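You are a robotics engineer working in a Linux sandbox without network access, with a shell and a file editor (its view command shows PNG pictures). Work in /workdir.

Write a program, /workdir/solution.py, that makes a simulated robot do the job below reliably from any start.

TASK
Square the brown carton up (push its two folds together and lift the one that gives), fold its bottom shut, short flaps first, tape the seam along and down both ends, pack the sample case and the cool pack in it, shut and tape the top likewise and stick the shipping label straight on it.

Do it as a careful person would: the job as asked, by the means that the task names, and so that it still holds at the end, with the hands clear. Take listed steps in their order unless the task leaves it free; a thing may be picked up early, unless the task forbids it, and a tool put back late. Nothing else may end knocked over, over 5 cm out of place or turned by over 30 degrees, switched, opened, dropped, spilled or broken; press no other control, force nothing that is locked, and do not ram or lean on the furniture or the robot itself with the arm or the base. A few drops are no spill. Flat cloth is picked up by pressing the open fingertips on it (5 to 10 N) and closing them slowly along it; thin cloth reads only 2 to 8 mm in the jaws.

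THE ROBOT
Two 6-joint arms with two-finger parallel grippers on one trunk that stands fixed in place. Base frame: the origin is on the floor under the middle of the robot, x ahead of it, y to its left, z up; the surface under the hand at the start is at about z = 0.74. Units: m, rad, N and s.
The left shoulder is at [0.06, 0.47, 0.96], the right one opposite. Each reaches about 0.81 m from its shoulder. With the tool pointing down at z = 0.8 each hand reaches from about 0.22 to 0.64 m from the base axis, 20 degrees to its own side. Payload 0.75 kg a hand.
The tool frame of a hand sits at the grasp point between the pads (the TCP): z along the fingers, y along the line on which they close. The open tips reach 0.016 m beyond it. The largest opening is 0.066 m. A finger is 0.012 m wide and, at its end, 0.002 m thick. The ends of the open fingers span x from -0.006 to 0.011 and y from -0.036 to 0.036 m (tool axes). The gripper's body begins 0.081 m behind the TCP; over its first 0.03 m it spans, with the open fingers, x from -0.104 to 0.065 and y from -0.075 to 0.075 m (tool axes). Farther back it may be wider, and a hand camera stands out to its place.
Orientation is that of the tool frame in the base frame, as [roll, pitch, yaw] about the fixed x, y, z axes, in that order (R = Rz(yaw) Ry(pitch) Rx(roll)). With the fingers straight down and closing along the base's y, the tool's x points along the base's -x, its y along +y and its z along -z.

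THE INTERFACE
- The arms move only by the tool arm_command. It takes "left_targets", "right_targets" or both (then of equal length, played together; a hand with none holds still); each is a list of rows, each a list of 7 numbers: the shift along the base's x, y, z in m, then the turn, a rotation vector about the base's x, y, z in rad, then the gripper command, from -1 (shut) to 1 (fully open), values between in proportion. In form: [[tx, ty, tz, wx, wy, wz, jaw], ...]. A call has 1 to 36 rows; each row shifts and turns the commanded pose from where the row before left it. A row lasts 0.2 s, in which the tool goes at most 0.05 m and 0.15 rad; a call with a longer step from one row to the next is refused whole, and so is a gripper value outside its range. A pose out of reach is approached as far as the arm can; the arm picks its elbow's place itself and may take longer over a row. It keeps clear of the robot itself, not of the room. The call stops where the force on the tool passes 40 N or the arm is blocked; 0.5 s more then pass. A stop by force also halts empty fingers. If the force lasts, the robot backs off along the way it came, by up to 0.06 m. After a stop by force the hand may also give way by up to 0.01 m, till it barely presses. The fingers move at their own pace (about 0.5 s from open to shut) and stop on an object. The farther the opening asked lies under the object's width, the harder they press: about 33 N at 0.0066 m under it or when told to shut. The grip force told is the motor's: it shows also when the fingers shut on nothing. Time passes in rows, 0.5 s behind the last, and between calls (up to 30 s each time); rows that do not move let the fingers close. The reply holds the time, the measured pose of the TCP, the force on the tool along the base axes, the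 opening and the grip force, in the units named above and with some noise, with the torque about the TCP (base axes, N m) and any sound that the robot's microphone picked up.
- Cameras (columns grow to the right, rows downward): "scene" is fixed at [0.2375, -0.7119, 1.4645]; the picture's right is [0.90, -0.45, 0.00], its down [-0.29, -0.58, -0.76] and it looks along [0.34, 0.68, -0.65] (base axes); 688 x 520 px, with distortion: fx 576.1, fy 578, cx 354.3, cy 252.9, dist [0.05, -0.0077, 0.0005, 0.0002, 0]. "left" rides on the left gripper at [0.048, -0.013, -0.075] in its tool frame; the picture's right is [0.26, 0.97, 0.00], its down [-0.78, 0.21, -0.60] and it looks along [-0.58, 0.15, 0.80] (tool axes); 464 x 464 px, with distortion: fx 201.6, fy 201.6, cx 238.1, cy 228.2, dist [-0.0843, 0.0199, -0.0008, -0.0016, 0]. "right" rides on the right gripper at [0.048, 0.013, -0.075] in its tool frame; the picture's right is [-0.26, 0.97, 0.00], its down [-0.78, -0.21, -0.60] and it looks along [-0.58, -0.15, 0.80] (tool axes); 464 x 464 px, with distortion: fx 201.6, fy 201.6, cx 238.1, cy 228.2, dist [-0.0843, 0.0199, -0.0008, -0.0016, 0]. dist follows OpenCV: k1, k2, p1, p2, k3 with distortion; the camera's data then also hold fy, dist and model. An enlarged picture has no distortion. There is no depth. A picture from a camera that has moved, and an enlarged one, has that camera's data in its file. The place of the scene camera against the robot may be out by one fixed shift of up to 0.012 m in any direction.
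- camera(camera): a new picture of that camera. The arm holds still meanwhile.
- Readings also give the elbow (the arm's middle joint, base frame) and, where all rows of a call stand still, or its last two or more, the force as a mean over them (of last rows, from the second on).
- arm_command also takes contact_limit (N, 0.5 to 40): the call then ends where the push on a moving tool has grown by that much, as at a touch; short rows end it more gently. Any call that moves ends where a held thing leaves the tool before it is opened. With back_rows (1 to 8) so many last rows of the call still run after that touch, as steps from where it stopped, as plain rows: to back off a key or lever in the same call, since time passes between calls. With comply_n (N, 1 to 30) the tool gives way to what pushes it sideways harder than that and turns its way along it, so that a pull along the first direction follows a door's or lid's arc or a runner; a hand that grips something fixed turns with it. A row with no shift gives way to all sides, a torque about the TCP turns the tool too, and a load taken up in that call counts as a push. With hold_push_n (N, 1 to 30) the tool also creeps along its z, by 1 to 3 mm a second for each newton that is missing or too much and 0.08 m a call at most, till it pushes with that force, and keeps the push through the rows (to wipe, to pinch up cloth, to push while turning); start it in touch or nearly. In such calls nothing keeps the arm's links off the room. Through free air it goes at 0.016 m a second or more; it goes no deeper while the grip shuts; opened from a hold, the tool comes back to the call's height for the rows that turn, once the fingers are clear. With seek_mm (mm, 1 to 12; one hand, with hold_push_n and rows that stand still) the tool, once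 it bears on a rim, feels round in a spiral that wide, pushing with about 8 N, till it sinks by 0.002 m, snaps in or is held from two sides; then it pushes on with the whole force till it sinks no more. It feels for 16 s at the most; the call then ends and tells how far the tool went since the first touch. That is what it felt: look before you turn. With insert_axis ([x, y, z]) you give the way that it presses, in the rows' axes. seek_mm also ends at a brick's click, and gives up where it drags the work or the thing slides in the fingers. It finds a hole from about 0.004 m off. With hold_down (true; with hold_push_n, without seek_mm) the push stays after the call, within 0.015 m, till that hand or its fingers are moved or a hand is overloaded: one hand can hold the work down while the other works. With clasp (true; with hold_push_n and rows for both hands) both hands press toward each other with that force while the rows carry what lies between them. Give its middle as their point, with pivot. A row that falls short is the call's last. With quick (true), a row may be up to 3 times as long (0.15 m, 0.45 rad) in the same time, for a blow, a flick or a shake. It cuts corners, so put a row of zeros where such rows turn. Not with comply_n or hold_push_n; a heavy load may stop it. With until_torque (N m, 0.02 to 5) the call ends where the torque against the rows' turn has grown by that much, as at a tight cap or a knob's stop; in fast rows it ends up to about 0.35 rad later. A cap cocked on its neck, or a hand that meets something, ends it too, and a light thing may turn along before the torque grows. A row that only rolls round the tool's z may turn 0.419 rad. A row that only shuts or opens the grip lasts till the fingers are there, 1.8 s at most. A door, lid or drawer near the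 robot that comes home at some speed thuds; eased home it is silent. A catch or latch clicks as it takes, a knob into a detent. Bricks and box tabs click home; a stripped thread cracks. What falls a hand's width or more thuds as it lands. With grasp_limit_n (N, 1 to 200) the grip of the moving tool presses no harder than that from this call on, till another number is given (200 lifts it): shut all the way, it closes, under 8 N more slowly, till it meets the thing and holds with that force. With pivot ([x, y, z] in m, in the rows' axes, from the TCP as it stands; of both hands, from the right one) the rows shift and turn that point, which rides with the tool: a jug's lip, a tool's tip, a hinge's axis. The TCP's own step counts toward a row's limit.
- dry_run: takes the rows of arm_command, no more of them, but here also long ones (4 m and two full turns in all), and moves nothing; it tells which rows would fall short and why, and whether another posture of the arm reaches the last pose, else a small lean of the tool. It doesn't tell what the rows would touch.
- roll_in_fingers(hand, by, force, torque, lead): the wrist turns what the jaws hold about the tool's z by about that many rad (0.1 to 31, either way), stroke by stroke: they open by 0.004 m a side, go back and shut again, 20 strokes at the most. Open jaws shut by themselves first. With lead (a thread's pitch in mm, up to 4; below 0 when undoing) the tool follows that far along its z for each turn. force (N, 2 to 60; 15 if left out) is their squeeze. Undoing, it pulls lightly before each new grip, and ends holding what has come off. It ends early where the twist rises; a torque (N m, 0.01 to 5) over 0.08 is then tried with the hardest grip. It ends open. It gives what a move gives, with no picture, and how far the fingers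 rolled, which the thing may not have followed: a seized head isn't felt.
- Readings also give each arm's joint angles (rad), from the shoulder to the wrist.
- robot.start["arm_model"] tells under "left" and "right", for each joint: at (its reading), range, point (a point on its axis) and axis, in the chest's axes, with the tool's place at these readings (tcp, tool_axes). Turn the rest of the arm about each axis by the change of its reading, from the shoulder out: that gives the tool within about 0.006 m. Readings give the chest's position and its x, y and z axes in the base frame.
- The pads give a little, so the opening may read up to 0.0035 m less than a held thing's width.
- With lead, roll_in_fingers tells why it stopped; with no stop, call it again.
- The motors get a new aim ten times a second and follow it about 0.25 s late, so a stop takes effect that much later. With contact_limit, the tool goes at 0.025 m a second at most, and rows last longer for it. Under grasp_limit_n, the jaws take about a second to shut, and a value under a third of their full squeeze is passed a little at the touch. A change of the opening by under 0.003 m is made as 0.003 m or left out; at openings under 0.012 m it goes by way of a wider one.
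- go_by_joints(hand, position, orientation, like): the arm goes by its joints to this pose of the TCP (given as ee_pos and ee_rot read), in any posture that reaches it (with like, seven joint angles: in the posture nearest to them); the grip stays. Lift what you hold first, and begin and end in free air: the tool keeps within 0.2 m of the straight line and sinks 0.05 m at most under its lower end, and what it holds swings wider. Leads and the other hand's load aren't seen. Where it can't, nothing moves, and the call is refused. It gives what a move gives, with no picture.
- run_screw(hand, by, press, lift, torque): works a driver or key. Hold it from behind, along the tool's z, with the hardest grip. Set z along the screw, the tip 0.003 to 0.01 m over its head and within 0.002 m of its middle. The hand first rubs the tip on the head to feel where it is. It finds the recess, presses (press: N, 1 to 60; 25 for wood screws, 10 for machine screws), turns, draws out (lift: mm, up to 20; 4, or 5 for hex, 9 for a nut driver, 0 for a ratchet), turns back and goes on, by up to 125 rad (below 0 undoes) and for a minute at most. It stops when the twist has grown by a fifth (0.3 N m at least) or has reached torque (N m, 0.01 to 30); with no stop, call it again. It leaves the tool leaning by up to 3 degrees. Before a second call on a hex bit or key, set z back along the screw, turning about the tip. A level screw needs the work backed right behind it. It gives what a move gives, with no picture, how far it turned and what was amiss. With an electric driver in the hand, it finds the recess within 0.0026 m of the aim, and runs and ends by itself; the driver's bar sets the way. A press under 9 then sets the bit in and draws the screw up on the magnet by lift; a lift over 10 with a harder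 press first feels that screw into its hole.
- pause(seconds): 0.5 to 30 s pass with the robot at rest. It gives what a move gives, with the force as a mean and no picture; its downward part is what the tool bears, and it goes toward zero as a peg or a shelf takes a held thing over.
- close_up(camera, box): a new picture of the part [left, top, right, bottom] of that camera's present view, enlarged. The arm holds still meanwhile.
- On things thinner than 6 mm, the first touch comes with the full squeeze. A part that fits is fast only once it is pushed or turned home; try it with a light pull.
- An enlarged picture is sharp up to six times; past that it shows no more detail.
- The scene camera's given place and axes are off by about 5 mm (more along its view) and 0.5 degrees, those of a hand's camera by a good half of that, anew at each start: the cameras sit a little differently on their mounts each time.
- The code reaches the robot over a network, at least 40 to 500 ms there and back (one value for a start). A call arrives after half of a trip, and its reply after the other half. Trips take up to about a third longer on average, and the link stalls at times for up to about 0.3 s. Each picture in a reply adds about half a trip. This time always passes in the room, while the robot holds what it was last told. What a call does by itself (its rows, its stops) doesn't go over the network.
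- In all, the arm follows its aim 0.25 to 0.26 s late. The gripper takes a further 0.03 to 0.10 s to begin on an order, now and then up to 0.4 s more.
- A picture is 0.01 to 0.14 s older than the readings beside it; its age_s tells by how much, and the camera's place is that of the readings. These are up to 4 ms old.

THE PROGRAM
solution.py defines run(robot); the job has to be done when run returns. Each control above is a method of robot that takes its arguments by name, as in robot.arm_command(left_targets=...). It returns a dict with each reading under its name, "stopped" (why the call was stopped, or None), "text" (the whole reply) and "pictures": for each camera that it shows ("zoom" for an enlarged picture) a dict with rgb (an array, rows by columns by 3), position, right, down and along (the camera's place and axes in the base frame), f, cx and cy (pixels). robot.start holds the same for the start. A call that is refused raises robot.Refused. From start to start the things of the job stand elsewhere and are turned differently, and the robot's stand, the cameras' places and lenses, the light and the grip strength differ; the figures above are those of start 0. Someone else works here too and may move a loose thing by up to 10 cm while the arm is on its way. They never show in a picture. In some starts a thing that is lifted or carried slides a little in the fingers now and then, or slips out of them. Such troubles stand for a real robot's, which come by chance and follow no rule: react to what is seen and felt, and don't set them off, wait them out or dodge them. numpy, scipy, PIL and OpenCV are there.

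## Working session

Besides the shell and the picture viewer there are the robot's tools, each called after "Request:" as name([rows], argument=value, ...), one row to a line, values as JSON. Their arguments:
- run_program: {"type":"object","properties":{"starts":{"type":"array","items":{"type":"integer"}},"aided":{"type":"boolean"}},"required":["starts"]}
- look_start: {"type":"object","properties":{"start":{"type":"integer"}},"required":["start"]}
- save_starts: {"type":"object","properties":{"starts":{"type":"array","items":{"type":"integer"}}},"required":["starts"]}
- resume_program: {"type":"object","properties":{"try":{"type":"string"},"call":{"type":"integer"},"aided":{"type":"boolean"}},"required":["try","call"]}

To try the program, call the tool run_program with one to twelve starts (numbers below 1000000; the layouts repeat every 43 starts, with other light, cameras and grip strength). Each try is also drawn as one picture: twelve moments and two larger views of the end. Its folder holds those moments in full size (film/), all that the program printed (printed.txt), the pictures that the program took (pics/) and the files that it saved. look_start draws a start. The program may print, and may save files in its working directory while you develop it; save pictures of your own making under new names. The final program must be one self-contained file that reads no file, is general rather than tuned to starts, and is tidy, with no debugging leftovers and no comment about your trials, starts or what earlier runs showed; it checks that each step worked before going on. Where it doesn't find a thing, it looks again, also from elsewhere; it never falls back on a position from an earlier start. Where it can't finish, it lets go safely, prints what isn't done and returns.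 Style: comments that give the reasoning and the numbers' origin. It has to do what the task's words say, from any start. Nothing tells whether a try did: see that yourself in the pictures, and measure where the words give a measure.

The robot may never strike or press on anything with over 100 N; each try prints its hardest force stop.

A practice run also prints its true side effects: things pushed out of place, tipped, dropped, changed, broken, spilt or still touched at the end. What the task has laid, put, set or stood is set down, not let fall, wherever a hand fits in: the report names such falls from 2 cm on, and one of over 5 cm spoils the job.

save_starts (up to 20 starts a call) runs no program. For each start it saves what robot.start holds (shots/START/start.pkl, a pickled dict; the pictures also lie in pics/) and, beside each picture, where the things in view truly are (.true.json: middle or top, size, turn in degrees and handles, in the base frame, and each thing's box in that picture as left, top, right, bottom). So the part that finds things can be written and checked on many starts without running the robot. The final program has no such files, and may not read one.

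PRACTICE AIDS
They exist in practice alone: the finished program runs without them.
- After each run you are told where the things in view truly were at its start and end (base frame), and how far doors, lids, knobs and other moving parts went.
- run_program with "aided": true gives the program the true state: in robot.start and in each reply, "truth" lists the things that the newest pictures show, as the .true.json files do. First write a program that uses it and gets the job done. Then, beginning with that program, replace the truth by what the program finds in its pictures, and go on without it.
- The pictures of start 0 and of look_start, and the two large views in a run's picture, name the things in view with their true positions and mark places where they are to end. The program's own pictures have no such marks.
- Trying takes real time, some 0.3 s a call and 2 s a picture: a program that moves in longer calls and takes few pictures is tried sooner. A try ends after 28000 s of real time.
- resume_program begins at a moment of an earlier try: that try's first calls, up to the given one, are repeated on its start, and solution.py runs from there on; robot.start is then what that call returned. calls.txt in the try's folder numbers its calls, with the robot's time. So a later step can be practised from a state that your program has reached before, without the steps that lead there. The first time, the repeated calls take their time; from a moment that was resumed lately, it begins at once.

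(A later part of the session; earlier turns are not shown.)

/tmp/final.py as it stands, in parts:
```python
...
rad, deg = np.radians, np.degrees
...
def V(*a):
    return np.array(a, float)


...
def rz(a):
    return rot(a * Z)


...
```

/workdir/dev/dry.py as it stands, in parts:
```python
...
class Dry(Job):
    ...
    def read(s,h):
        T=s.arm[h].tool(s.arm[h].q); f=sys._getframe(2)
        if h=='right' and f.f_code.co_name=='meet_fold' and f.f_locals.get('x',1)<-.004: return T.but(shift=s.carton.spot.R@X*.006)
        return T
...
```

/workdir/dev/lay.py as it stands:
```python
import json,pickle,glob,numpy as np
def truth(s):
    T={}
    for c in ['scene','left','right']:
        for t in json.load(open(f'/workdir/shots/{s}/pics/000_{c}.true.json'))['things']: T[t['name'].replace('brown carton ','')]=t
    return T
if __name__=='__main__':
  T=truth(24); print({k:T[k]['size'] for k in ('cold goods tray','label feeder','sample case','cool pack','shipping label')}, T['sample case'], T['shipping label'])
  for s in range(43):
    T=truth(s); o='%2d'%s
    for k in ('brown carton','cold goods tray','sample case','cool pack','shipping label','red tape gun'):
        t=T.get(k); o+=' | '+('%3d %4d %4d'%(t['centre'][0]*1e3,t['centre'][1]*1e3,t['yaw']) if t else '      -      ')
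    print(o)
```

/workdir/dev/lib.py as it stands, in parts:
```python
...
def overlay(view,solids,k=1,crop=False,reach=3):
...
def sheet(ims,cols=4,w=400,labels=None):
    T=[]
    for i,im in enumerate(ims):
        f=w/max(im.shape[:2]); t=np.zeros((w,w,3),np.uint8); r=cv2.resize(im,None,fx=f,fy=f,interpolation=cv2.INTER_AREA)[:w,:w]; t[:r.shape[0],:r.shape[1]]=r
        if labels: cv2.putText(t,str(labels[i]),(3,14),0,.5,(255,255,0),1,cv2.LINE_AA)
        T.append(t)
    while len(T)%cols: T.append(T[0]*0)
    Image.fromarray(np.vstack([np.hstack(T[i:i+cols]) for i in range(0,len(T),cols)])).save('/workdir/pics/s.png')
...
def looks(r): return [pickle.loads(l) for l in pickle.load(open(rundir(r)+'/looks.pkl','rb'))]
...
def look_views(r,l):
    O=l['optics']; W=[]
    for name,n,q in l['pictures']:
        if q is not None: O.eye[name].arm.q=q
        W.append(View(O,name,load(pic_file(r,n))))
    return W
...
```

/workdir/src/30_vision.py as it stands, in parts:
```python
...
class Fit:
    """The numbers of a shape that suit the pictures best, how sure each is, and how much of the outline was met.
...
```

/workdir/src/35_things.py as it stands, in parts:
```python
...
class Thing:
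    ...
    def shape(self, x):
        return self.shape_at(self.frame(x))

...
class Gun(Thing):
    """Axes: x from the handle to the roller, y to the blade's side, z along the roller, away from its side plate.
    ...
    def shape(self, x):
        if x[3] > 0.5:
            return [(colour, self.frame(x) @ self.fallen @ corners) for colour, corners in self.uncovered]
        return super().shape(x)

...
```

Request:
run_program(starts=[3100,302,3109], aided=true)

```text
start 3100: the program ran to its end; ended at 215 s after 134 calls; force stops 0; side effects: none; picture: runs/111_start3100/film.png
truly, at the start (base frame, m): sample case middle [0.501, 0.137, 0.771], turned -88.0 degrees; brown carton inside top [0.433, -0.147, 0.816], turned -106.0 degrees; cool pack middle [0.397, 0.132, 0.761], turned -88.0 degrees; shipping label middle [0.663, 0.128, 0.815], turned -112.0 degrees; cold goods tray middle [0.449, 0.134, 0.748], turned -88.0 degrees; brown carton left bottom flap middle [0.404, -0.104, 0.748], turned to 0.0 degrees (shut 90.0, open 0.0); brown carton front bottom flap middle [0.392, -0.135, 0.742], turned to 0.0 degrees (shut 90.0, open 0.0); brown carton back bottom flap middle [0.352, -0.274, 0.751], turned to 0.0 degrees (shut 90.0, open 0.0); brown carton left wall middle [0.485, -0.127, 0.748], turned to 2.0 degrees (shut 90.0, open 0.0); brown carton back wall middle [0.436, -0.298, 0.751], turned to 178.0 degrees (shut 90.0, open 0.0); brown carton left top flap middle [0.565, -0.15, 0.748], turned to 0.0 degrees (shut 90.0, open 0.0); brown carton front top flap middle [0.56, -0.183, 0.742], turned to 0.0 degrees (shut 90.0, open 0.0); brown carton back top flap middle [0.521, -0.322, 0.751], turned to 0.0 degrees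 (shut 90.0, open 0.0); label feeder middle [0.687, 0.118, 0.777], turned -112.0 degrees
truly, at the end (base frame, m): brown carton middle [0.476, -0.159, 0.742], turned -106.0 degrees; sample case middle [0.501, 0.137, 0.771], turned -88.0 degrees; brown carton inside top [0.433, -0.147, 0.816], turned -106.0 degrees; cool pack middle [0.397, 0.132, 0.761], turned -88.0 degrees; shipping label middle [0.663, 0.128, 0.815], turned -112.0 degrees; brown carton back bottom flap middle [0.352, -0.274, 0.751], turned to 0.0 degrees (shut 90.0, open 0.0); brown carton back wall middle [0.436, -0.298, 0.751], turned to 178.0 degrees (shut 90.0, open 0.0); cold goods tray middle [0.449, 0.134, 0.748], turned -88.0 degrees; brown carton back top flap middle [0.521, -0.322, 0.751], turned to 0.0 degrees (shut 90.0, open 0.0); brown carton front bottom flap middle [0.392, -0.135, 0.742], turned to 0.0 degrees (shut 90.0, open 0.0); red tape gun middle [0.538, -0.476, 0.769], turned -16.0 degrees; brown carton left bottom flap middle [0.404, -0.104, 0.748], turned to 0.0 degrees (shut 90.0, open 0.0); brown carton left wall middle [0.485, -0.127, 0.748], turned to 2.0 degrees (shut 90.0, open 0.0); brown carton front top flap middle [0.56, -0.183, 0.742], turned to 0.0 degrees (shut 90.0, open 0.0); brown carton left top flap middle [0.565, -0.15, 0.748], turned to 0.0 degrees (shut 90.0, open 0.0)
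truly, parts that move: brown carton left bottom flap turns from 90 (shut) to 0 (open) degrees: 0 at the start, 0 to 0 on the way, 0 at the end; brown carton front bottom flap turns from 90 (shut) to 0 (open) degrees: 0 at the start, 0 to 0 on the way, 0 at the end; brown carton back bottom flap turns from 90 (shut) to 0 (open) degrees: 0 at the start, 0 to 0 on the way, 0 at the end; brown carton left wall turns from 90 (shut) to 0 (open) degrees: 2 at the start, 2 to 2 on the way, 2 at the end; brown carton back wall turns from 90 (shut) to 0 (open) degrees: 178 at the start, 178 to 178 on the way, 178 at the end; brown carton left top flap turns from 90 (shut) to 0 (open) degrees: 0 at the start, 0 to 0 on the way, 0 at the end; brown carton front top flap turns from 90 (shut) to 0 (open) degrees: 0 at the start, 0 to 0 on the way, 0 at the end; brown carton back top flap turns from 90 (shut) to 0 (open) degrees: 0 at the start, 0 to 0 on the way, 0 at the end

start 302: the program ran to its end; ended at 955 s after 485 calls; force stops 0; side effects: none; picture: runs/111_start302/film.png
truly, at the start (base frame, m): brown carton middle [0.386, -0.147, 0.742], turned -78.0 degrees; sample case middle [0.446, 0.139, 0.771], turned -103.0 degrees; brown carton inside top [0.342, -0.156, 0.816], turned -78.0 degrees; cool pack middle [0.344, 0.163, 0.761], turned -103.0 degrees; shipping label middle [0.586, 0.09, 0.815], turned -79.0 degrees; cold goods tray middle [0.395, 0.151, 0.748], turned -103.0 degrees; brown carton back wall middle [0.416, -0.288, 0.751], turned to 178.0 degrees (shut 90.0, open 0.0); brown carton back bottom flap middle [0.331, -0.307, 0.751], turned to 0.0 degrees (shut 90.0, open 0.0); brown carton front bottom flap middle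 [0.3, -0.165, 0.742], turned to 0.0 degrees (shut 90.0, open 0.0); brown carton left wall middle [0.379, -0.115, 0.748], turned to 2.0 degrees (shut 90.0, open 0.0); brown carton left bottom flap middle [0.297, -0.132, 0.748], turned to 0.0 degrees (shut 90.0, open 0.0); brown carton left top flap middle [0.46, -0.097, 0.748], turned to 0.0 degrees (shut 90.0, open 0.0); brown carton back top flap middle [0.502, -0.27, 0.751], turned to 0.0 degrees (shut 90.0, open 0.0); brown carton front top flap middle [0.471, -0.128, 0.742], turned to 0.0 degrees (shut 90.0, open 0.0); label feeder middle [0.612, 0.095, 0.777], turned -79.0 degrees; red tape gun middle [0.47, -0.502, 0.769], turned 4.0 degrees
truly, at the end (base frame, m): brown carton middle [0.381, -0.144, 0.742], turned -75.0 degrees; sample case middle [0.446, 0.139, 0.771], turned -103.0 degrees; brown carton inside top [0.338, -0.155, 0.816], turned -75.0 degrees; cool pack middle [0.344, 0.163, 0.761], turned -103.0 degrees; shipping label middle [0.586, 0.09, 0.815], turned -79.0 degrees; brown carton back bottom flap middle [0.333, -0.306, 0.751], turned to 0.0 degrees (shut 90.0, open 0.0); cold goods tray middle [0.395, 0.151, 0.748], turned -103.0 degrees; brown carton back wall middle [0.418, -0.284, 0.751], turned to 178.0 degrees (shut 90.0, open 0.0); brown carton front bottom flap middle [0.296, -0.166, 0.742], turned to 0.0 degrees (shut 90.0, open 0.0); brown carton back top flap middle [0.502, -0.261, 0.751], turned to 0.0 degrees (shut 90.0, open 0.0); brown carton left bottom flap middle [0.291, -0.134, 0.748], turned to 0.0 degrees (shut 90.0, open 0.0); red tape gun middle [0.473, -0.533, 0.767], turned 5.0 degrees; brown carton left wall middle [0.372, -0.112, 0.748], turned to 2.0 degrees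 (shut 90.0, open 0.0); brown carton front top flap middle [0.465, -0.121, 0.742], turned to 0.0 degrees (shut 90.0, open 0.0); label feeder middle [0.612, 0.095, 0.777], turned -79.0 degrees; brown carton left top flap middle [0.453, -0.091, 0.748], turned to 0.0 degrees (shut 90.0, open 0.0)
truly, parts that move: brown carton back wall turns from 90 (shut) to 0 (open) degrees: 178 at the start, 178 to 178 on the way, 178 at the end; brown carton back bottom flap turns from 90 (shut) to 0 (open) degrees: 0 at the start, 0 to 0 on the way, 0 at the end; brown carton front bottom flap turns from 90 (shut) to 0 (open) degrees: 0 at the start, 0 to 0 on the way, 0 at the end; brown carton left wall turns from 90 (shut) to 0 (open) degrees: 2 at the start, 2 to 2 on the way, 2 at the end; brown carton left bottom flap turns from 90 (shut) to 0 (open) degrees: 0 at the start, 0 to 0 on the way, 0 at the end; brown carton left top flap turns from 90 (shut) to 0 (open) degrees: 0 at the start, 0 to 0 on the way, 0 at the end; brown carton back top flap turns from 90 (shut) to 0 (open) degrees: 0 at the start, 0 to 0 on the way, 0 at the end; brown carton front top flap turns from 90 (shut) to 0 (open) degrees: 0 at the start, 0 to 0 on the way, 0 at the end

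start 3109: the program ran to its end; ended at 659 s after 327 calls; force stops 0; side effects: none; picture: runs/111_start3109/film.png
truly, at the start (base frame, m): sample case middle [0.423, 0.128, 0.771], turned -176.0 degrees; brown carton inside top [0.426, -0.149, 0.816], turned -130.0 degrees; cool pack middle [0.415, 0.232, 0.761], turned -176.0 degrees; shipping label middle [0.601, 0.103, 0.815], turned -74.0 degrees; brown carton back bottom flap middle [0.299, -0.231, 0.751], turned to 0.0 degrees (shut 90.0, open 0.0); brown carton back wall middle [0.366, -0.288, 0.751], turned to 178.0 degrees (shut 90.0, open 0.0); brown carton front bottom flap middle [0.393, -0.121, 0.742], turned to 0.0 degrees (shut 90.0, open 0.0); brown carton left bottom flap middle [0.417, -0.098, 0.748], turned to 0.0 degrees (shut 90.0, open 0.0); brown carton left wall middle [0.481, -0.153, 0.748], turned to 2.0 degrees (shut 90.0, open 0.0); brown carton back top flap middle [0.433, -0.345, 0.751], turned to 0.0 degrees (shut 90.0, open 0.0); brown carton front top flap middle [0.526, -0.234, 0.742], turned to 0.0 degrees (shut 90.0, open 0.0); cold goods tray middle [0.419, 0.18, 0.748], turned -176.0 degrees; brown carton left top flap middle [0.545, -0.207, 0.748], turned to 0.0 degrees (shut 90.0, open 0.0); label feeder middle [0.626, 0.11, 0.777], turned -74.0 degrees; red tape gun middle [0.439, -0.53, 0.769], turned -22.0 degrees
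truly, at the end (base frame, m): sample case middle [0.423, 0.128, 0.771], turned -176.0 degrees; brown carton inside top [0.426, -0.149, 0.816], turned -130.0 degrees; cool pack middle [0.415, 0.232, 0.761], turned -176.0 degrees; shipping label middle [0.601, 0.103, 0.815], turned -74.0 degrees; brown carton right wall middle [0.345, -0.313, 0.744], turned to 2.0 degrees (shut 90.0, open 0.0); brown carton back wall middle [0.366, -0.288, 0.751], turned to 178.0 degrees (shut 90.0, open 0.0); brown carton right bottom flap middle [0.281, -0.259, 0.744], turned to -0.0 degrees (shut 90.0, open 0.0); brown carton back bottom flap middle [0.299, -0.231, 0.751], turned to 0.0 degrees (shut 90.0, open 0.0); brown carton back top flap middle [0.433, -0.345, 0.751], turned to 0.0 degrees (shut 90.0, open 0.0); cold goods tray middle [0.419, 0.18, 0.748], turned -176.0 degrees; red tape gun middle [0.426, -0.562, 0.767], turned -22.0 degrees; brown carton front bottom flap middle [0.393, -0.121, 0.742], turned to 0.0 degrees (shut 90.0, open 0.0); brown carton front top flap middle [0.526, -0.234, 0.742], turned to 0.0 degrees (shut 90.0, open 0.0); brown carton left wall middle [0.481, -0.153, 0.748], turned to 2.0 degrees (shut 90.0, open 0.0); brown carton left bottom flap middle [0.417, -0.098, 0.748], turned to 0.0 degrees (shut 90.0, open 0.0); brown carton left top flap middle [0.545, -0.207, 0.748], turned to 0.0 degrees (shut 90.0, open 0.0)
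truly, parts that move: brown carton back bottom flap turns from 90 (shut) to 0 (open) degrees: 0 at the start, 0 to 0 on the way, 0 at the end; brown carton back wall turns from 90 (shut) to 0 (open) degrees: 178 at the start, 178 to 178 on the way, 178 at the end; brown carton front bottom flap turns from 90 (shut) to 0 (open) degrees: 0 at the start, 0 to 0 on the way, 0 at the end; brown carton left bottom flap turns from 90 (shut) to 0 (open) degrees: 0 at the start, 0 to 0 on the way, 0 at the end; brown carton left wall turns from 90 (shut) to 0 (open) degrees: 2 at the start, 2 to 2 on the way, 2 at the end; brown carton back top flap turns from 90 (shut) to 0 (open) degrees: 0 at the start, 0 to 0 on the way, 0 at the end; brown carton front top flap turns from 90 (shut) to 0 (open) degrees: 0 at the start, 0 to 0 on the way, 0 at the end; brown carton left top flap turns from 90 (shut) to 0 (open) degrees: 0 at the start, 0 to 0 on the way, 0 at the end
```

```bash
cd /workdir && for r in runs/111*; do echo "# $r"; awk '/^== 1/{on=1} on' $r/log.txt | sed -E 's/C\[.*//; s/^ +//' | cut -c1-110 | awk 'NR<=60' ; done | awk '/mv/{n++; if(n>26)next} 1' | head -120
```

```text
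# runs/111_start302
== 1 square the carton up (call 19, t 34, real 32)
## AT [470 -502 769] yaw4 tilt0
[24] saw tape gun rs 0.91/187 [472 -500] 4 e[2 2 0] 0.3
approach {'r': ((-1, -150), 11)}
[25] mv |r[338 -527 831] e[0 0 0] F[1 0 2] w50 
[26] mv |r[338 -527 819] e[0 0 -1] F[2 -1 3] w50 
[27] mv |r[338 -527 808] e[1 -1 0] F[2 0 2] w50 
[28] mv |r[338 -527 795] e[0 -1 -1] F[1 -1 3] w50 
[29] mv |r[339 -528 784] e[1 -1 -1] F[1 -1 2] w50 
[30] mv |r[338 -528 773] e[0 -1 -1] F[2 0 2] w50 
[31] mv |r[338 -528 760] e[-1 -1 -2] F[0 0 2] w50 
[32] mv |r[338 -528 760] e[-1 -1 -2] F[2 0 2] w50 
[33] mv |r[337 -527 760] e[-2 0 -2] F[0 -1 -2] w50 
[34] mv |r[338 -526 762] e[-1 1 0] F[1 -1 -3] w50 
[35] mv |r[338 -526 762] e[0 1 0] F[1 0 0] w22 
[36] mv |r[338 -526 762] e[0 1 0] F[0 0 0] w22 
[37] mv |r[360 -524 868] e[2 1 -1] F[1 0 -6] w22 
[38] mv |r[401 -524 979] e[2 -2 0] F[1 -1 -6] w22 
[39] mv |r[421 -520 1049] e[2 0 0] F[-5 0 -7] w22 
[40] mv |r[421 -520 1048] e[3 1 -1] F[-6 0 -7] w22 
[41] mv |r[421 -519 1049] e[2 2 0] F[-4 1 -7] w22 
[42] mv |r[422 -520 1049] e[4 1 0] F[2 -1 -3] w22 
[43] mv |r[462 -492 1042] e[2 0 -2] F[6 -2 -3] w22 
[44] mv |r[464 -491 1030] e[4 1 4] F[1 0 5] w23 
[45] mv |r[405 -530 1012] e[3 1 0] F[6 -2 -2] w23 
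[46] mv |r[354 -564 980] e[1 1 1] F[4 -3 0] w23 
[47] mv |r[353 -565 869] e[1 0 0] F[0 -1 2] w24 
[48] mv |r[355 -565 777] e[2 1 5] F[-4 0 12] w23 
[49] mv |r[355 -565 776] e[3 1 4] F[-1 -1 0] w50 
[50] mv |r[352 -565 873] e[0 1 1] F[0 -1 -3] w50 
## FLIPPED [476 -496 767] yaw37 tilt176
[57] MISSED tape gun slr 0.33/51 0.60/49 0.60/49 0.62/50 0.68/77 0.60/49 0.60/49 
[61] MISSED tape gun rs 0.38/58 0.12/13 0.12/17 0.34/45 0.63/69 0.63/69 0.34/29 
[61] MISSED tape gun r 0.24/26 0.00/0 0.00/0 0.00/0 0.65/51 0.65/51 0.23/3 
JUMP tape gun [-14 32]
[65] saw tape gun rs 0.36/63 0.69/59 0.68/58 0.69/59 0.75/93 [458 -468] 37 e[-18 28 2] -0.1
MOVED tape gun [18 -28]
[68] MISSED tape gun rs 0.60/108 0.60/108 0.59/107 0.71/110 0.67/125 0.67/125 0.67/125 
[85] MISSED tape gun rs 0.69/117 0.69/117 0.69/117 0.74/111 0.65/137 0.65/137 0.33/41 
[89] saw tape gun rs 0.84/73 [472 -497] 4 e[-1 36 2] -0.6
[92] MISSED tape gun rs 0.74/100 0.74/100 0.74/100 0.47/73 0.12/16 0.08/8 0.11/13 
[96] MISSED tape gun rs 0.69/62 0.69/62 0.69/62 0.38/30 0.24/28 0.25/28 0.30/40 
[96] MISSED tape gun r 0.69/44 0.69/44 0.77/10 0.38/22 0.00/0 0.42/5 0.45/35 
[100] saw tape gun rs 0.75/86 [472 -498] 4 e[-1 35 2] -0.6
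[103] MISSED tape gun rs 0.72/96 0.72/96 0.72/96 0.20/24 0.07/7 0.10/9 0.11/13 
[107] MISSED tape gun rs 0.66/64 0.66/64 0.52/41 0.52/41 0.45/46 0.42/42 0.48/46 
[107] MISSED tape gun r 0.65/45 0.92/36 0.92/36 0.65/45 0.95/40 0.95/40 0.89/31 
[111] saw tape gun rs 0.86/88 [472 -498] 4 e[-1 35 2] -0.6
[114] MISSED tape gun rs 0.69/92 0.69/92 0.69/92 0.21/26 0.11/14 0.13/16 0.11/12 
[118] saw tape gun rs 0.78/92 [472 -498] 4 e[-1 35 2] -0.7
[121] MISSED tape gun rs 0.71/98 0.71/98 0.71/98 0.21/26 0.11/15 0.12/11 0.10/13 
[125] MISSED tape gun rs 0.71/74 0.71/74 0.71/74 0.71/74 0.13/16 0.16/23 0.16/24 
[125] MISSED tape gun r 0.72/56 0.72/56 0.72/56 0.72/56 0.00/0 0.00/0 0.00/0 
[129] saw tape gun rs 0.75/90 [472 -497] 4 e[-1 36 2] -0.7
Could not return: the tape gun does not stay where it is seen.
RETRY 129 [-0.6  -0.6   0.25  0.25]
[129]  |l[310 175 1041] e[-2 3 3] F[-1 0 1] w66 |r[310 -357 1037] e[0 0 0] F[0 0 -2] w66 
[139] saw carton slrlr 1.00/505 [385 -142] -75 [2 0 0 0 0] e[4 2] -0.3 | bw:2 
[139] saw carton slrlr 1.00/503 [385 -142] -75 [2 0 0 0 0] e[4 2] -0.3 | bw:2 
[139] saw carton slrlr 1.00/503 [385 -142] -75 [2 0 0 0 0] e[4 2] -0.3 | bw:2 
# runs/111_start3100
== 1 square the carton up (call 19, t 36, real 33)
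## AT [535 -475 769] yaw-16 tilt0
[24] saw tape gun rs 0.91/178 [531 -476] -16 e[-4 -1 0] 0.3
approach {'r': ((-1, 150), 25)}
## FLIPPED [517 -526 767] yaw-41 tilt176
MOVED tape gun [-14 -50]
[54] saw tape gun slr 0.28/64 0.00/0 0.00/0 0.45/9 0.95/93 [536 -504] -42 e[19 22 2] -1.2
[57] saw tape gun rs 0.69/112 0.69/112 0.96/96 0.78/124 [534 -502] -42 e[17 24 2] -1.0
[75] MISSED tape gun rs 0.69/116 0.69/116 0.88/94 0.85/93 0.97/112 0.86/80 0.71/60 
[79] saw tape gun rs 0.88/115 [533 -479] -17 e[5 32 2] -0.8
[82] saw tape gun rs 0.82/101 [534 -479] -17 e[6 32 2] -0.5
approach {'r': ((-1, 150), 25)}
JUMP tape gun [-11 -47]
[110] saw tape gun rs 0.88/182 [523 -526] -52 e[-6 1 0] 0.4
[113] saw tape gun rs 0.88/204 [523 -526] -52 e[-6 1 0] -0.0
[131] saw tape gun rs 0.88/195 [533 -475] -16 e[-5 1 0] -0.3
## OK [538 -476 769] yaw-16 tilt0
# runs/111_start3109
== 1 square the carton up (call 19, t 41, real 36)
## AT [439 -530 769] yaw-22 tilt0
[24] saw tape gun rs 0.92/185 [442 -535] -22 e[3 -5 0] 0.2
approach {'r': ((-1, 150), 18)}
## FLIPPED [417 -578 767] yaw-47 tilt176
MOVED tape gun [-25 -43]
[56] MISSED tape gun slr 0.36/63 0.11/2 0.14/4 0.03/1 0.85/66 0.86/65 0.84/66 
[60] saw tape gun rs 0.30/55 0.28/44 0.28/44 0.12/18 0.83/83 [446 -561] -48 e[29 17 2] -0.7
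[63] saw tape gun rs 0.68/111 0.68/110 0.75/115 [447 -563] -48 e[30 15 2] -0.5
[79] MISSED tape gun rs 0.70/111 0.70/111 0.70/112 0.78/104 0.63/108 0.64/111 0.57/93 
[83] saw tape gun rs 0.81/88 [441 -535] -22 e[15 27 2] -0.0
[86] MISSED tape gun rs 0.71/90 0.71/90 0.71/90 0.71/90 0.11/10 0.10/9 0.10/8 
[90] MISSED tape gun rs 0.73/83 0.73/83 0.73/83 0.66/59 0.56/54 0.70/71 0.69/70 
[90] MISSED tape gun r 0.64/54 0.92/47 0.64/54 0.92/47 0.98/55 0.98/55 0.92/47 
[94] saw tape gun rs 0.86/74 [443 -536] -22 e[17 26 2] -0.1
[97] MISSED tape gun rs 0.71/92 0.72/92 0.72/92 0.47/68 0.09/9 0.11/10 0.11/9 
[101] saw tape gun rs 0.81/92 [442 -535] -22 e[16 27 2] -0.2
[104] MISSED tape gun rs 0.71/91 0.71/91 0.71/91 0.29/38 0.10/9 0.10/10 0.14/11 
[108] saw tape gun rs 0.74/87 [441 -535] -22 e[15 27 2] 0.3
[111] MISSED tape gun rs 0.71/91 0.71/91 0.71/91 0.47/67 0.09/8 0.09/8 0.08/8 
[115] MISSED tape gun rs 0.73/85 0.73/85 0.73/85 0.62/60 0.00/0 0.14/8 0.09/12 
[115] MISSED tape gun r 0.71/61 0.71/61 0.77/44 0.77/44 0.10/4 0.17/4 0.20/5 
[119] saw tape gun rs 0.86/86 [442 -536] -22 e[16 26 2] 0.1
Could not return: the tape gun does not stay where it is seen.
RETRY 119 [-0.61 -0.61  0.25  0.25]
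[119]  |l[305 177 1041] e[-2 4 2] F[0 0 0] w66 |r[308 -353 1035] e[0 0 0] F[1 -1 -2] w66 
[129] saw carton slrlr 0.99/489 [463 -183] -130 [2 0 0 0 0] e[3 -6] -0.3 | bw:2 
[129] saw carton slrlr 0.99/488 [463 -183] -130 [2 0 0 0 0] e[3 -6] -0.3 | bw:2 
[129] saw carton slrlr 0.55/285 0.99/489 [463 -183] -130 [2 0 0 0 0] e[3 -6] -0.4 | bw:2 
[129] MISSED carton slrlr 0.25/133 0.32/164 0.32/164 0.06/35 
[132] MISSED tape gun slr 0.71/60 0.70/57 0.71/59 0.71/59 0.35/22 0.64/52 0.64/52 
[136] saw tape gun rs 0.87/76 [443 -537] -22 e[17 25 2] -0.2
[139] MISSED tape gun rs 0.71/90 0.71/90 0.71/90 0.48/67 0.08/7 0.09/7 0.09/7 
[143] saw tape gun rs 0.82/93 [442 -536] -22 e[16 26 2] -0.4
```

```bash
cd /workdir && cat > /tmp/a.py <<'E'
exec(open('/workdir/dev/lib.py').read())
ims=[];lab=[]
for r,ns in (('111_start302',(57,68,92)),('111_start3109',(56,79,86))):
  for l in looks(r):
    if l['n'] in ns and l['thing'].name=='tape gun':
        W=look_views(r,l); g=Gun('g'); t=l['T']['red tape gun']; a=rad(t['yaw'])
        x=np.r_[V(*t['centre'][:2])+(rz(a)@V(0,.034,0))[:2],a,1]
        f=Fit(g.shape,x,g.loose,W); print(r,l['n'],f.share,f.met,f.each_met,1e3*(f.x-x)[:2])
        for w in W:
            if w.eye.name!='left': ims.append(overlay(w,g.shape(f.x),3,True)); lab.append(l['n'])
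sheet(ims,4,360,lab)
E
python3 /tmp/a.py
```

```text
111_start302 57 0.6814159292035398 77 32 [1.23 1.46]
111_start302 68 0.7209302325581395 124 18 [2.16 2.32]
111_start302 92 0.7352941176470589 100 24 [3.17 2.49]
111_start3109 56 0.8289473684210527 63 3 [ 4.05 -7.24]
111_start3109 79 0.7592592592592593 123 17 [ 4.1  -4.94]
111_start3109 86 0.7142857142857143 90 20 [ 3.9  -5.94]
```

View /workdir/pics/s.png

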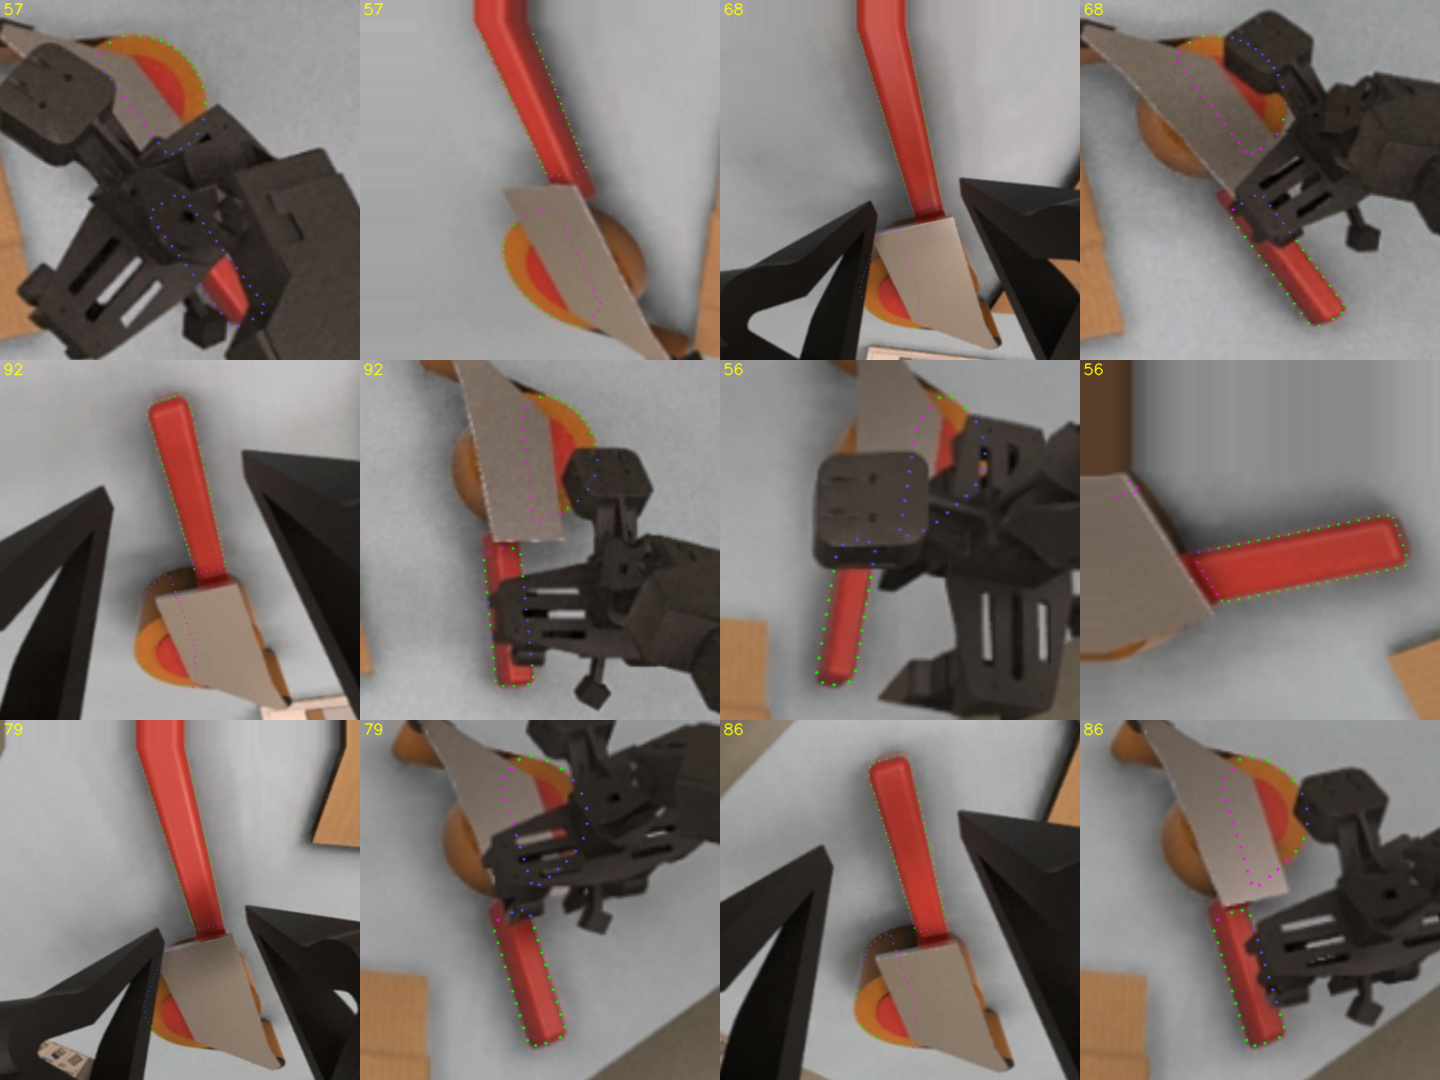

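```bash
cd /workdir; cat /tmp/a.py; wc -l src/*.py; cat src/35_things.py
```

```text
exec(open('/workdir/dev/lib.py').read())
ims=[];lab=[]
for r,ns in (('111_start302',(57,68,92)),('111_start3109',(56,79,86))):
  for l in looks(r):
    if l['n'] in ns and l['thing'].name=='tape gun':
        W=look_views(r,l); g=Gun('g'); t=l['T']['red tape gun']; a=rad(t['yaw'])
        x=np.r_[V(*t['centre'][:2])+(rz(a)@V(0,.034,0))[:2],a,1]
        f=Fit(g.shape,x,g.loose,W); print(r,l['n'],f.share,f.met,f.each_met,1e3*(f.x-x)[:2])
        for w in W:
            if w.eye.name!='left': ims.append(overlay(w,g.shape(f.x),3,True)); lab.append(l['n'])
sheet(ims,4,360,lab)
   120 src/10_math.py
   295 src/20_motion.py
   314 src/30_vision.py
   215 src/35_things.py
   323 src/40_cell.py
   330 src/50_carton.py
   165 src/60_flaps.py
   116 src/65_packing.py
   381 src/70_tape.py
   118 src/75_label.py
    48 src/85_job.py
    13 src/90_run.py
  2438 total
# ---------------------------------------------------------------- the things
# Sizes in m, measured in pictures of them.

BOARD = 0.0036
LENGTH, WIDTH, HEIGHT = 0.21, 0.145, 0.101      # the carton's inside
FLAP, SLIT = 0.073, 0.0035
NEAR, FAR, LEFT, RIGHT = range(4)               # its walls and flaps, with x along the seam and z out of the upper end
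OUTWARD = (-X, X, Y, -Y)
REACH = (V(LENGTH, LENGTH, WIDTH, WIDTH) + BOARD) / 2       # from its middle to the middle of each wall
SQUARE = np.pi / 2
CUBE = V(*[(x, y, z) for x in (-1, 1) for y in (-1, 1) for z in (-1, 1)])


def block(middle, half, axes=np.eye(3)):
    return middle + (CUBE * half) @ axes


def drum(u, v, radius, low, high):
    a = np.arange(24) * np.pi / 12
    return np.vstack([np.column_stack([u + radius * np.cos(a), v + radius * np.sin(a), np.full(24, w)]) for w in (low, high)])


def fingers(tool, width):
    """The last 25 mm of both fingers."""
    sections = ((TIP, (-0.0012, 0.0088), 0.002), (TIP - 0.025, (-0.006, 0.0147), 0.0094))
    return [('black', tool @ V(*[(x, s * (width / 2 + y), z) for z, xs, thick in sections for x in xs for y in (0, thick)]))
            for s in (1, -1)]


class Thing:
    """A rigid thing that lies on the table. x holds its place and yaw, and for some things more."""
    level = TABLE           # the height of its frame
    turns = rad(np.arange(-180, 180, 20))       # the turns from its last yaw that a search tries
    loose = V(0.02, 0.02, 0.15)         # how far x may have changed since it was last seen
    solids, boxes = [], []              # in its own axes: what it looks like, and what the hands must keep out of
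    least_share = 0.6       # of its outline that has to be met
    thickness = 0           # between the fingers

    def __init__(self, name):
        self.name, self.x, self.seen = name, np.zeros(len(self.loose)), False

    def frame(self, x):
        return placed(x[0], x[1], self.level, x[2])

    @property
    def pose(self):
        return self.frame(self.x)

    def put(self, pose):
        self.x = np.r_[pose.p[:2], pose.yaw, self.x[3:]]

    def guesses(self):
        """What a search starts from."""
        return [self.x]

    def shape(self, x):
        return self.shape_at(self.frame(x))

    def shape_at(self, pose):
        return [(colour, pose @ corners) for colour, corners in self.solids]

    def bounds(self):
        return [(self.pose @ Pose(V(*middle), np.eye(3)), V(*half)) for middle, half in self.boxes]


class Item(Thing):
    """A box with rounded edges; x also holds the height of what it lies on."""
    turns = rad(np.arange(-80, 90, 20))
    loose = V(0.02, 0.02, 0.15, 0.002)

    def __init__(self, name, colour, size, radius):
        super().__init__(name)
        self.half, self.thickness = V(*size) / 2, size[1]
        self.x[3] = TABLE + 0.004
        bulges = ((1, 0, 0), (0, 1, 0), (0, 0, 1), (1, 1, 0), (1, 0, 1), (0, 1, 1))
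        self.solids = [(colour, np.vstack([CUBE * (self.half - 0.0006 - radius + radius * unit(d)) for d in bulges]))]
        self.boxes = [(ZERO, self.half)]

    def frame(self, x):
        return placed(x[0], x[1], x[3] + self.half[2], x[2])


class Gun(Thing):
    """Axes: x from the handle to the roller, y to the blade's side, z along the roller, away from its side plate.
    x also tells whether it has fallen plate up; then its pose is that of a gun with the same place for the handle."""
    level = TABLE + 0.029
    roller = V(0.1415, -0.0505, 0)
    loose = V(0.02, 0.02, 0.15, 1e-6)
    least_share, thickness = 0.74, 0.022
    solids = [('red', np.vstack([block(V(-0.0885, -0.017, 0), (0.0635, *half)) for half in ((0.009, 0.0135), (0.011, 0.0115))])),
              ('red', drum(0.037, 0.009, 0.0355, 0.0235, 0.0245)), ('roll', drum(0.037, 0.009, 0.053, -0.024, 0.0245))]
    boxes = [((-0.089, -0.017, -0.006), (0.065, 0.012, 0.023)), ((0.027, 0.009, 0), (0.063, 0.054, 0.029)),
             ((0.115, -0.04, 0), (0.04, 0.024, 0.029))]
    # Plate up, it rests on its hub and its handle's end, and the plate hides the handle's root and most of the roll.
    fallen = Pose(V(0, -0.034, -0.002), ry(rad(-4)) @ rx(np.pi))
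    uncovered = [('red', np.minimum(solids[0][1], (-0.042, 1, 1))),
                 ('roll', V(*[p for p in solids[2][1] if p[1] > 0.022]))]

    @property
    def overturned(self):
        return self.x[3] > 0.5

    def guesses(self):
        return [self.x, np.r_[self.x[:3], 1 - self.overturned]]

    def shape(self, x):
        if x[3] > 0.5:
            return [(colour, self.frame(x) @ self.fallen @ corners) for colour, corners in self.uncovered]
        return super().shape(x)

    def bounds(self):
        side = self.pose @ self.fallen if self.overturned else self.pose
        return [(side @ Pose(V(*middle), np.eye(3)), V(*half)) for middle, half in self.boxes]


class Label(Thing):
    """x runs from the bar code to the blue heading. In a hand that end droops."""
    solids = [('blue', block(V(0.0485, 0, 0), (0.0095, 0.0385, 1e-4))), ('white', block(V(-0.009, 0, 0), (0.048, 0.0385, 1e-4)))]
    boxes = [((0, 0, -0.015), (0.057, 0.038, 0.02))]
    least_share = 0.5


class FedLabel(Label):
    """Still on its feeder, which the bar code's end overhangs."""
    level = TABLE + 0.0746
    boxes = [((0.026, 0, -0.0375), (0.06, 0.06, 0.0375)), (ZERO, (0.057, 0.038, 0.001))]


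class Carton(Thing):
    """x also holds the angle between a long and a short wall, and how far the upper and the lower flaps are folded in.
    It lies as a 'tube' on a long wall, stands on the 'legs' of its open flaps, lies on an 'end' or stands 'upright';
    that is the same as turned 'over', but for which end counts as the upper one."""
    turns = rad(np.arange(-75, 76, 15))
    loose = np.r_[0.02, 0.02, 0.15, rad(0.3), np.full(8, rad(0.2))]
    least_share = 0.7

    def __init__(self, name):
        super().__init__(name)
        self.stance, self.x[2:4] = 'tube', (-SQUARE, rad(2))
        self.former = []        # while it is being turned: the state that it may fall back into

    @property
    def state(self):
        return self.stance, self.x, self.loose

    @state.setter
    def state(self, state):
        self.stance, self.x, self.loose = state

    def variants(self):
        """The states that a step which went wrong may have left."""
        states = self.former + [self.state]
        if self.stance == 'tube':
            changes = [dict(corner=(corner, 20)) for corner in (2, 40, 85)]
        elif self.stance == 'end' or self.former:
            changes = []
        else:
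            short = np.maximum(self.upper[:LEFT], 75)
            changes = [dict(upper=(upper, 20)) for upper in (self.upper, (*short, *self.upper[LEFT:]), (*short, 45, 45))]
        for change in changes:
            self.expect(**change)
            states.append(self.state)
        return states

    def expect(self, stance=None, corner=None, upper=None, lower=None):
        """Angles are given in degrees, as what is expected and by how much that may be off."""
        self.stance, self.x, self.loose = stance or self.stance, self.x.copy(), self.loose.copy()
        for part, angles in ((slice(3, 4), corner), (slice(4, 8), upper), (slice(8, 12), lower)):
            if angles is not None:
                self.x[part], self.loose[part] = rad(angles[0]), rad(angles[1])

    def frame(self, x, stance=None):
        spot, stance = placed(x[0], x[1], TABLE, x[2]), stance or self.stance
        if stance == 'tube':       # here x and y are the middle of the lower wall, and the bottom end faces the robot
            return spot @ Pose(V(WIDTH / 2 * np.cos(x[3]), 0, BOARD + WIDTH / 2 * np.sin(x[3])), rx(SQUARE))
        if stance == 'end':        # it leans by as much as it is out of square
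            return spot @ Pose((LENGTH / 2 + BOARD) * Z, ry(-SQUARE) @ rz(SQUARE - x[3]))
        if stance == 'over':
            return spot @ Pose((HEIGHT + BOARD) / 2 * Z, ry(np.pi))
        return spot.but(shift=(HEIGHT / 2 + (FLAP if stance == 'legs' else BOARD / 2)) * Z)

    @property
    def spot(self):
        return placed(self.x[0], self.x[1], TABLE, self.x[2])

    @property
    def rim(self):
        """The middle between the hinges of the upper long flaps."""
        return self.pose.but(shift=HEIGHT / 2 * Z)

    @property
    def upper(self):
        return deg(self.x[4:8])

    def panels(self, x):
        across = V(np.cos(x[3]), np.sin(x[3]), 0)
        walls = [(s * LENGTH / 2 * X, across, WIDTH, s * np.cross(across, Z), HEIGHT / 2 - BOARD) for s in (-1, 1)]
        walls += [(s * WIDTH / 2 * across, X, LENGTH, s * Y, HEIGHT / 2) for s in (1, -1)]
        for (middle, along, length, out, half), *angles in zip(walls, x[4:8], x[8:12]):
            middle = middle + out * BOARD / 2
            yield middle, V(length / 2, BOARD / 2, half), V(along, out, Z)
            for end, a in zip((Z, -Z), angles):
                way, face = end * np.cos(a) - out * np.sin(a), out * np.cos(a) + end * np.sin(a)
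                yield middle + end * half + way * FLAP / 2, V(length / 2 - SLIT, BOARD / 2, FLAP / 2), V(along, face, way)

    def shape(self, x):
        K = self.frame(x)
        return [('card', K @ block(*panel)) for panel in self.panels(x)]

    def bounds(self):
        corners = np.vstack([block(*panel) for panel in self.panels(self.x)])
        low, high = corners.min(0), corners.max(0)
        return [(self.pose @ Pose((low + high) / 2, np.eye(3)), (high - low) / 2)]
```

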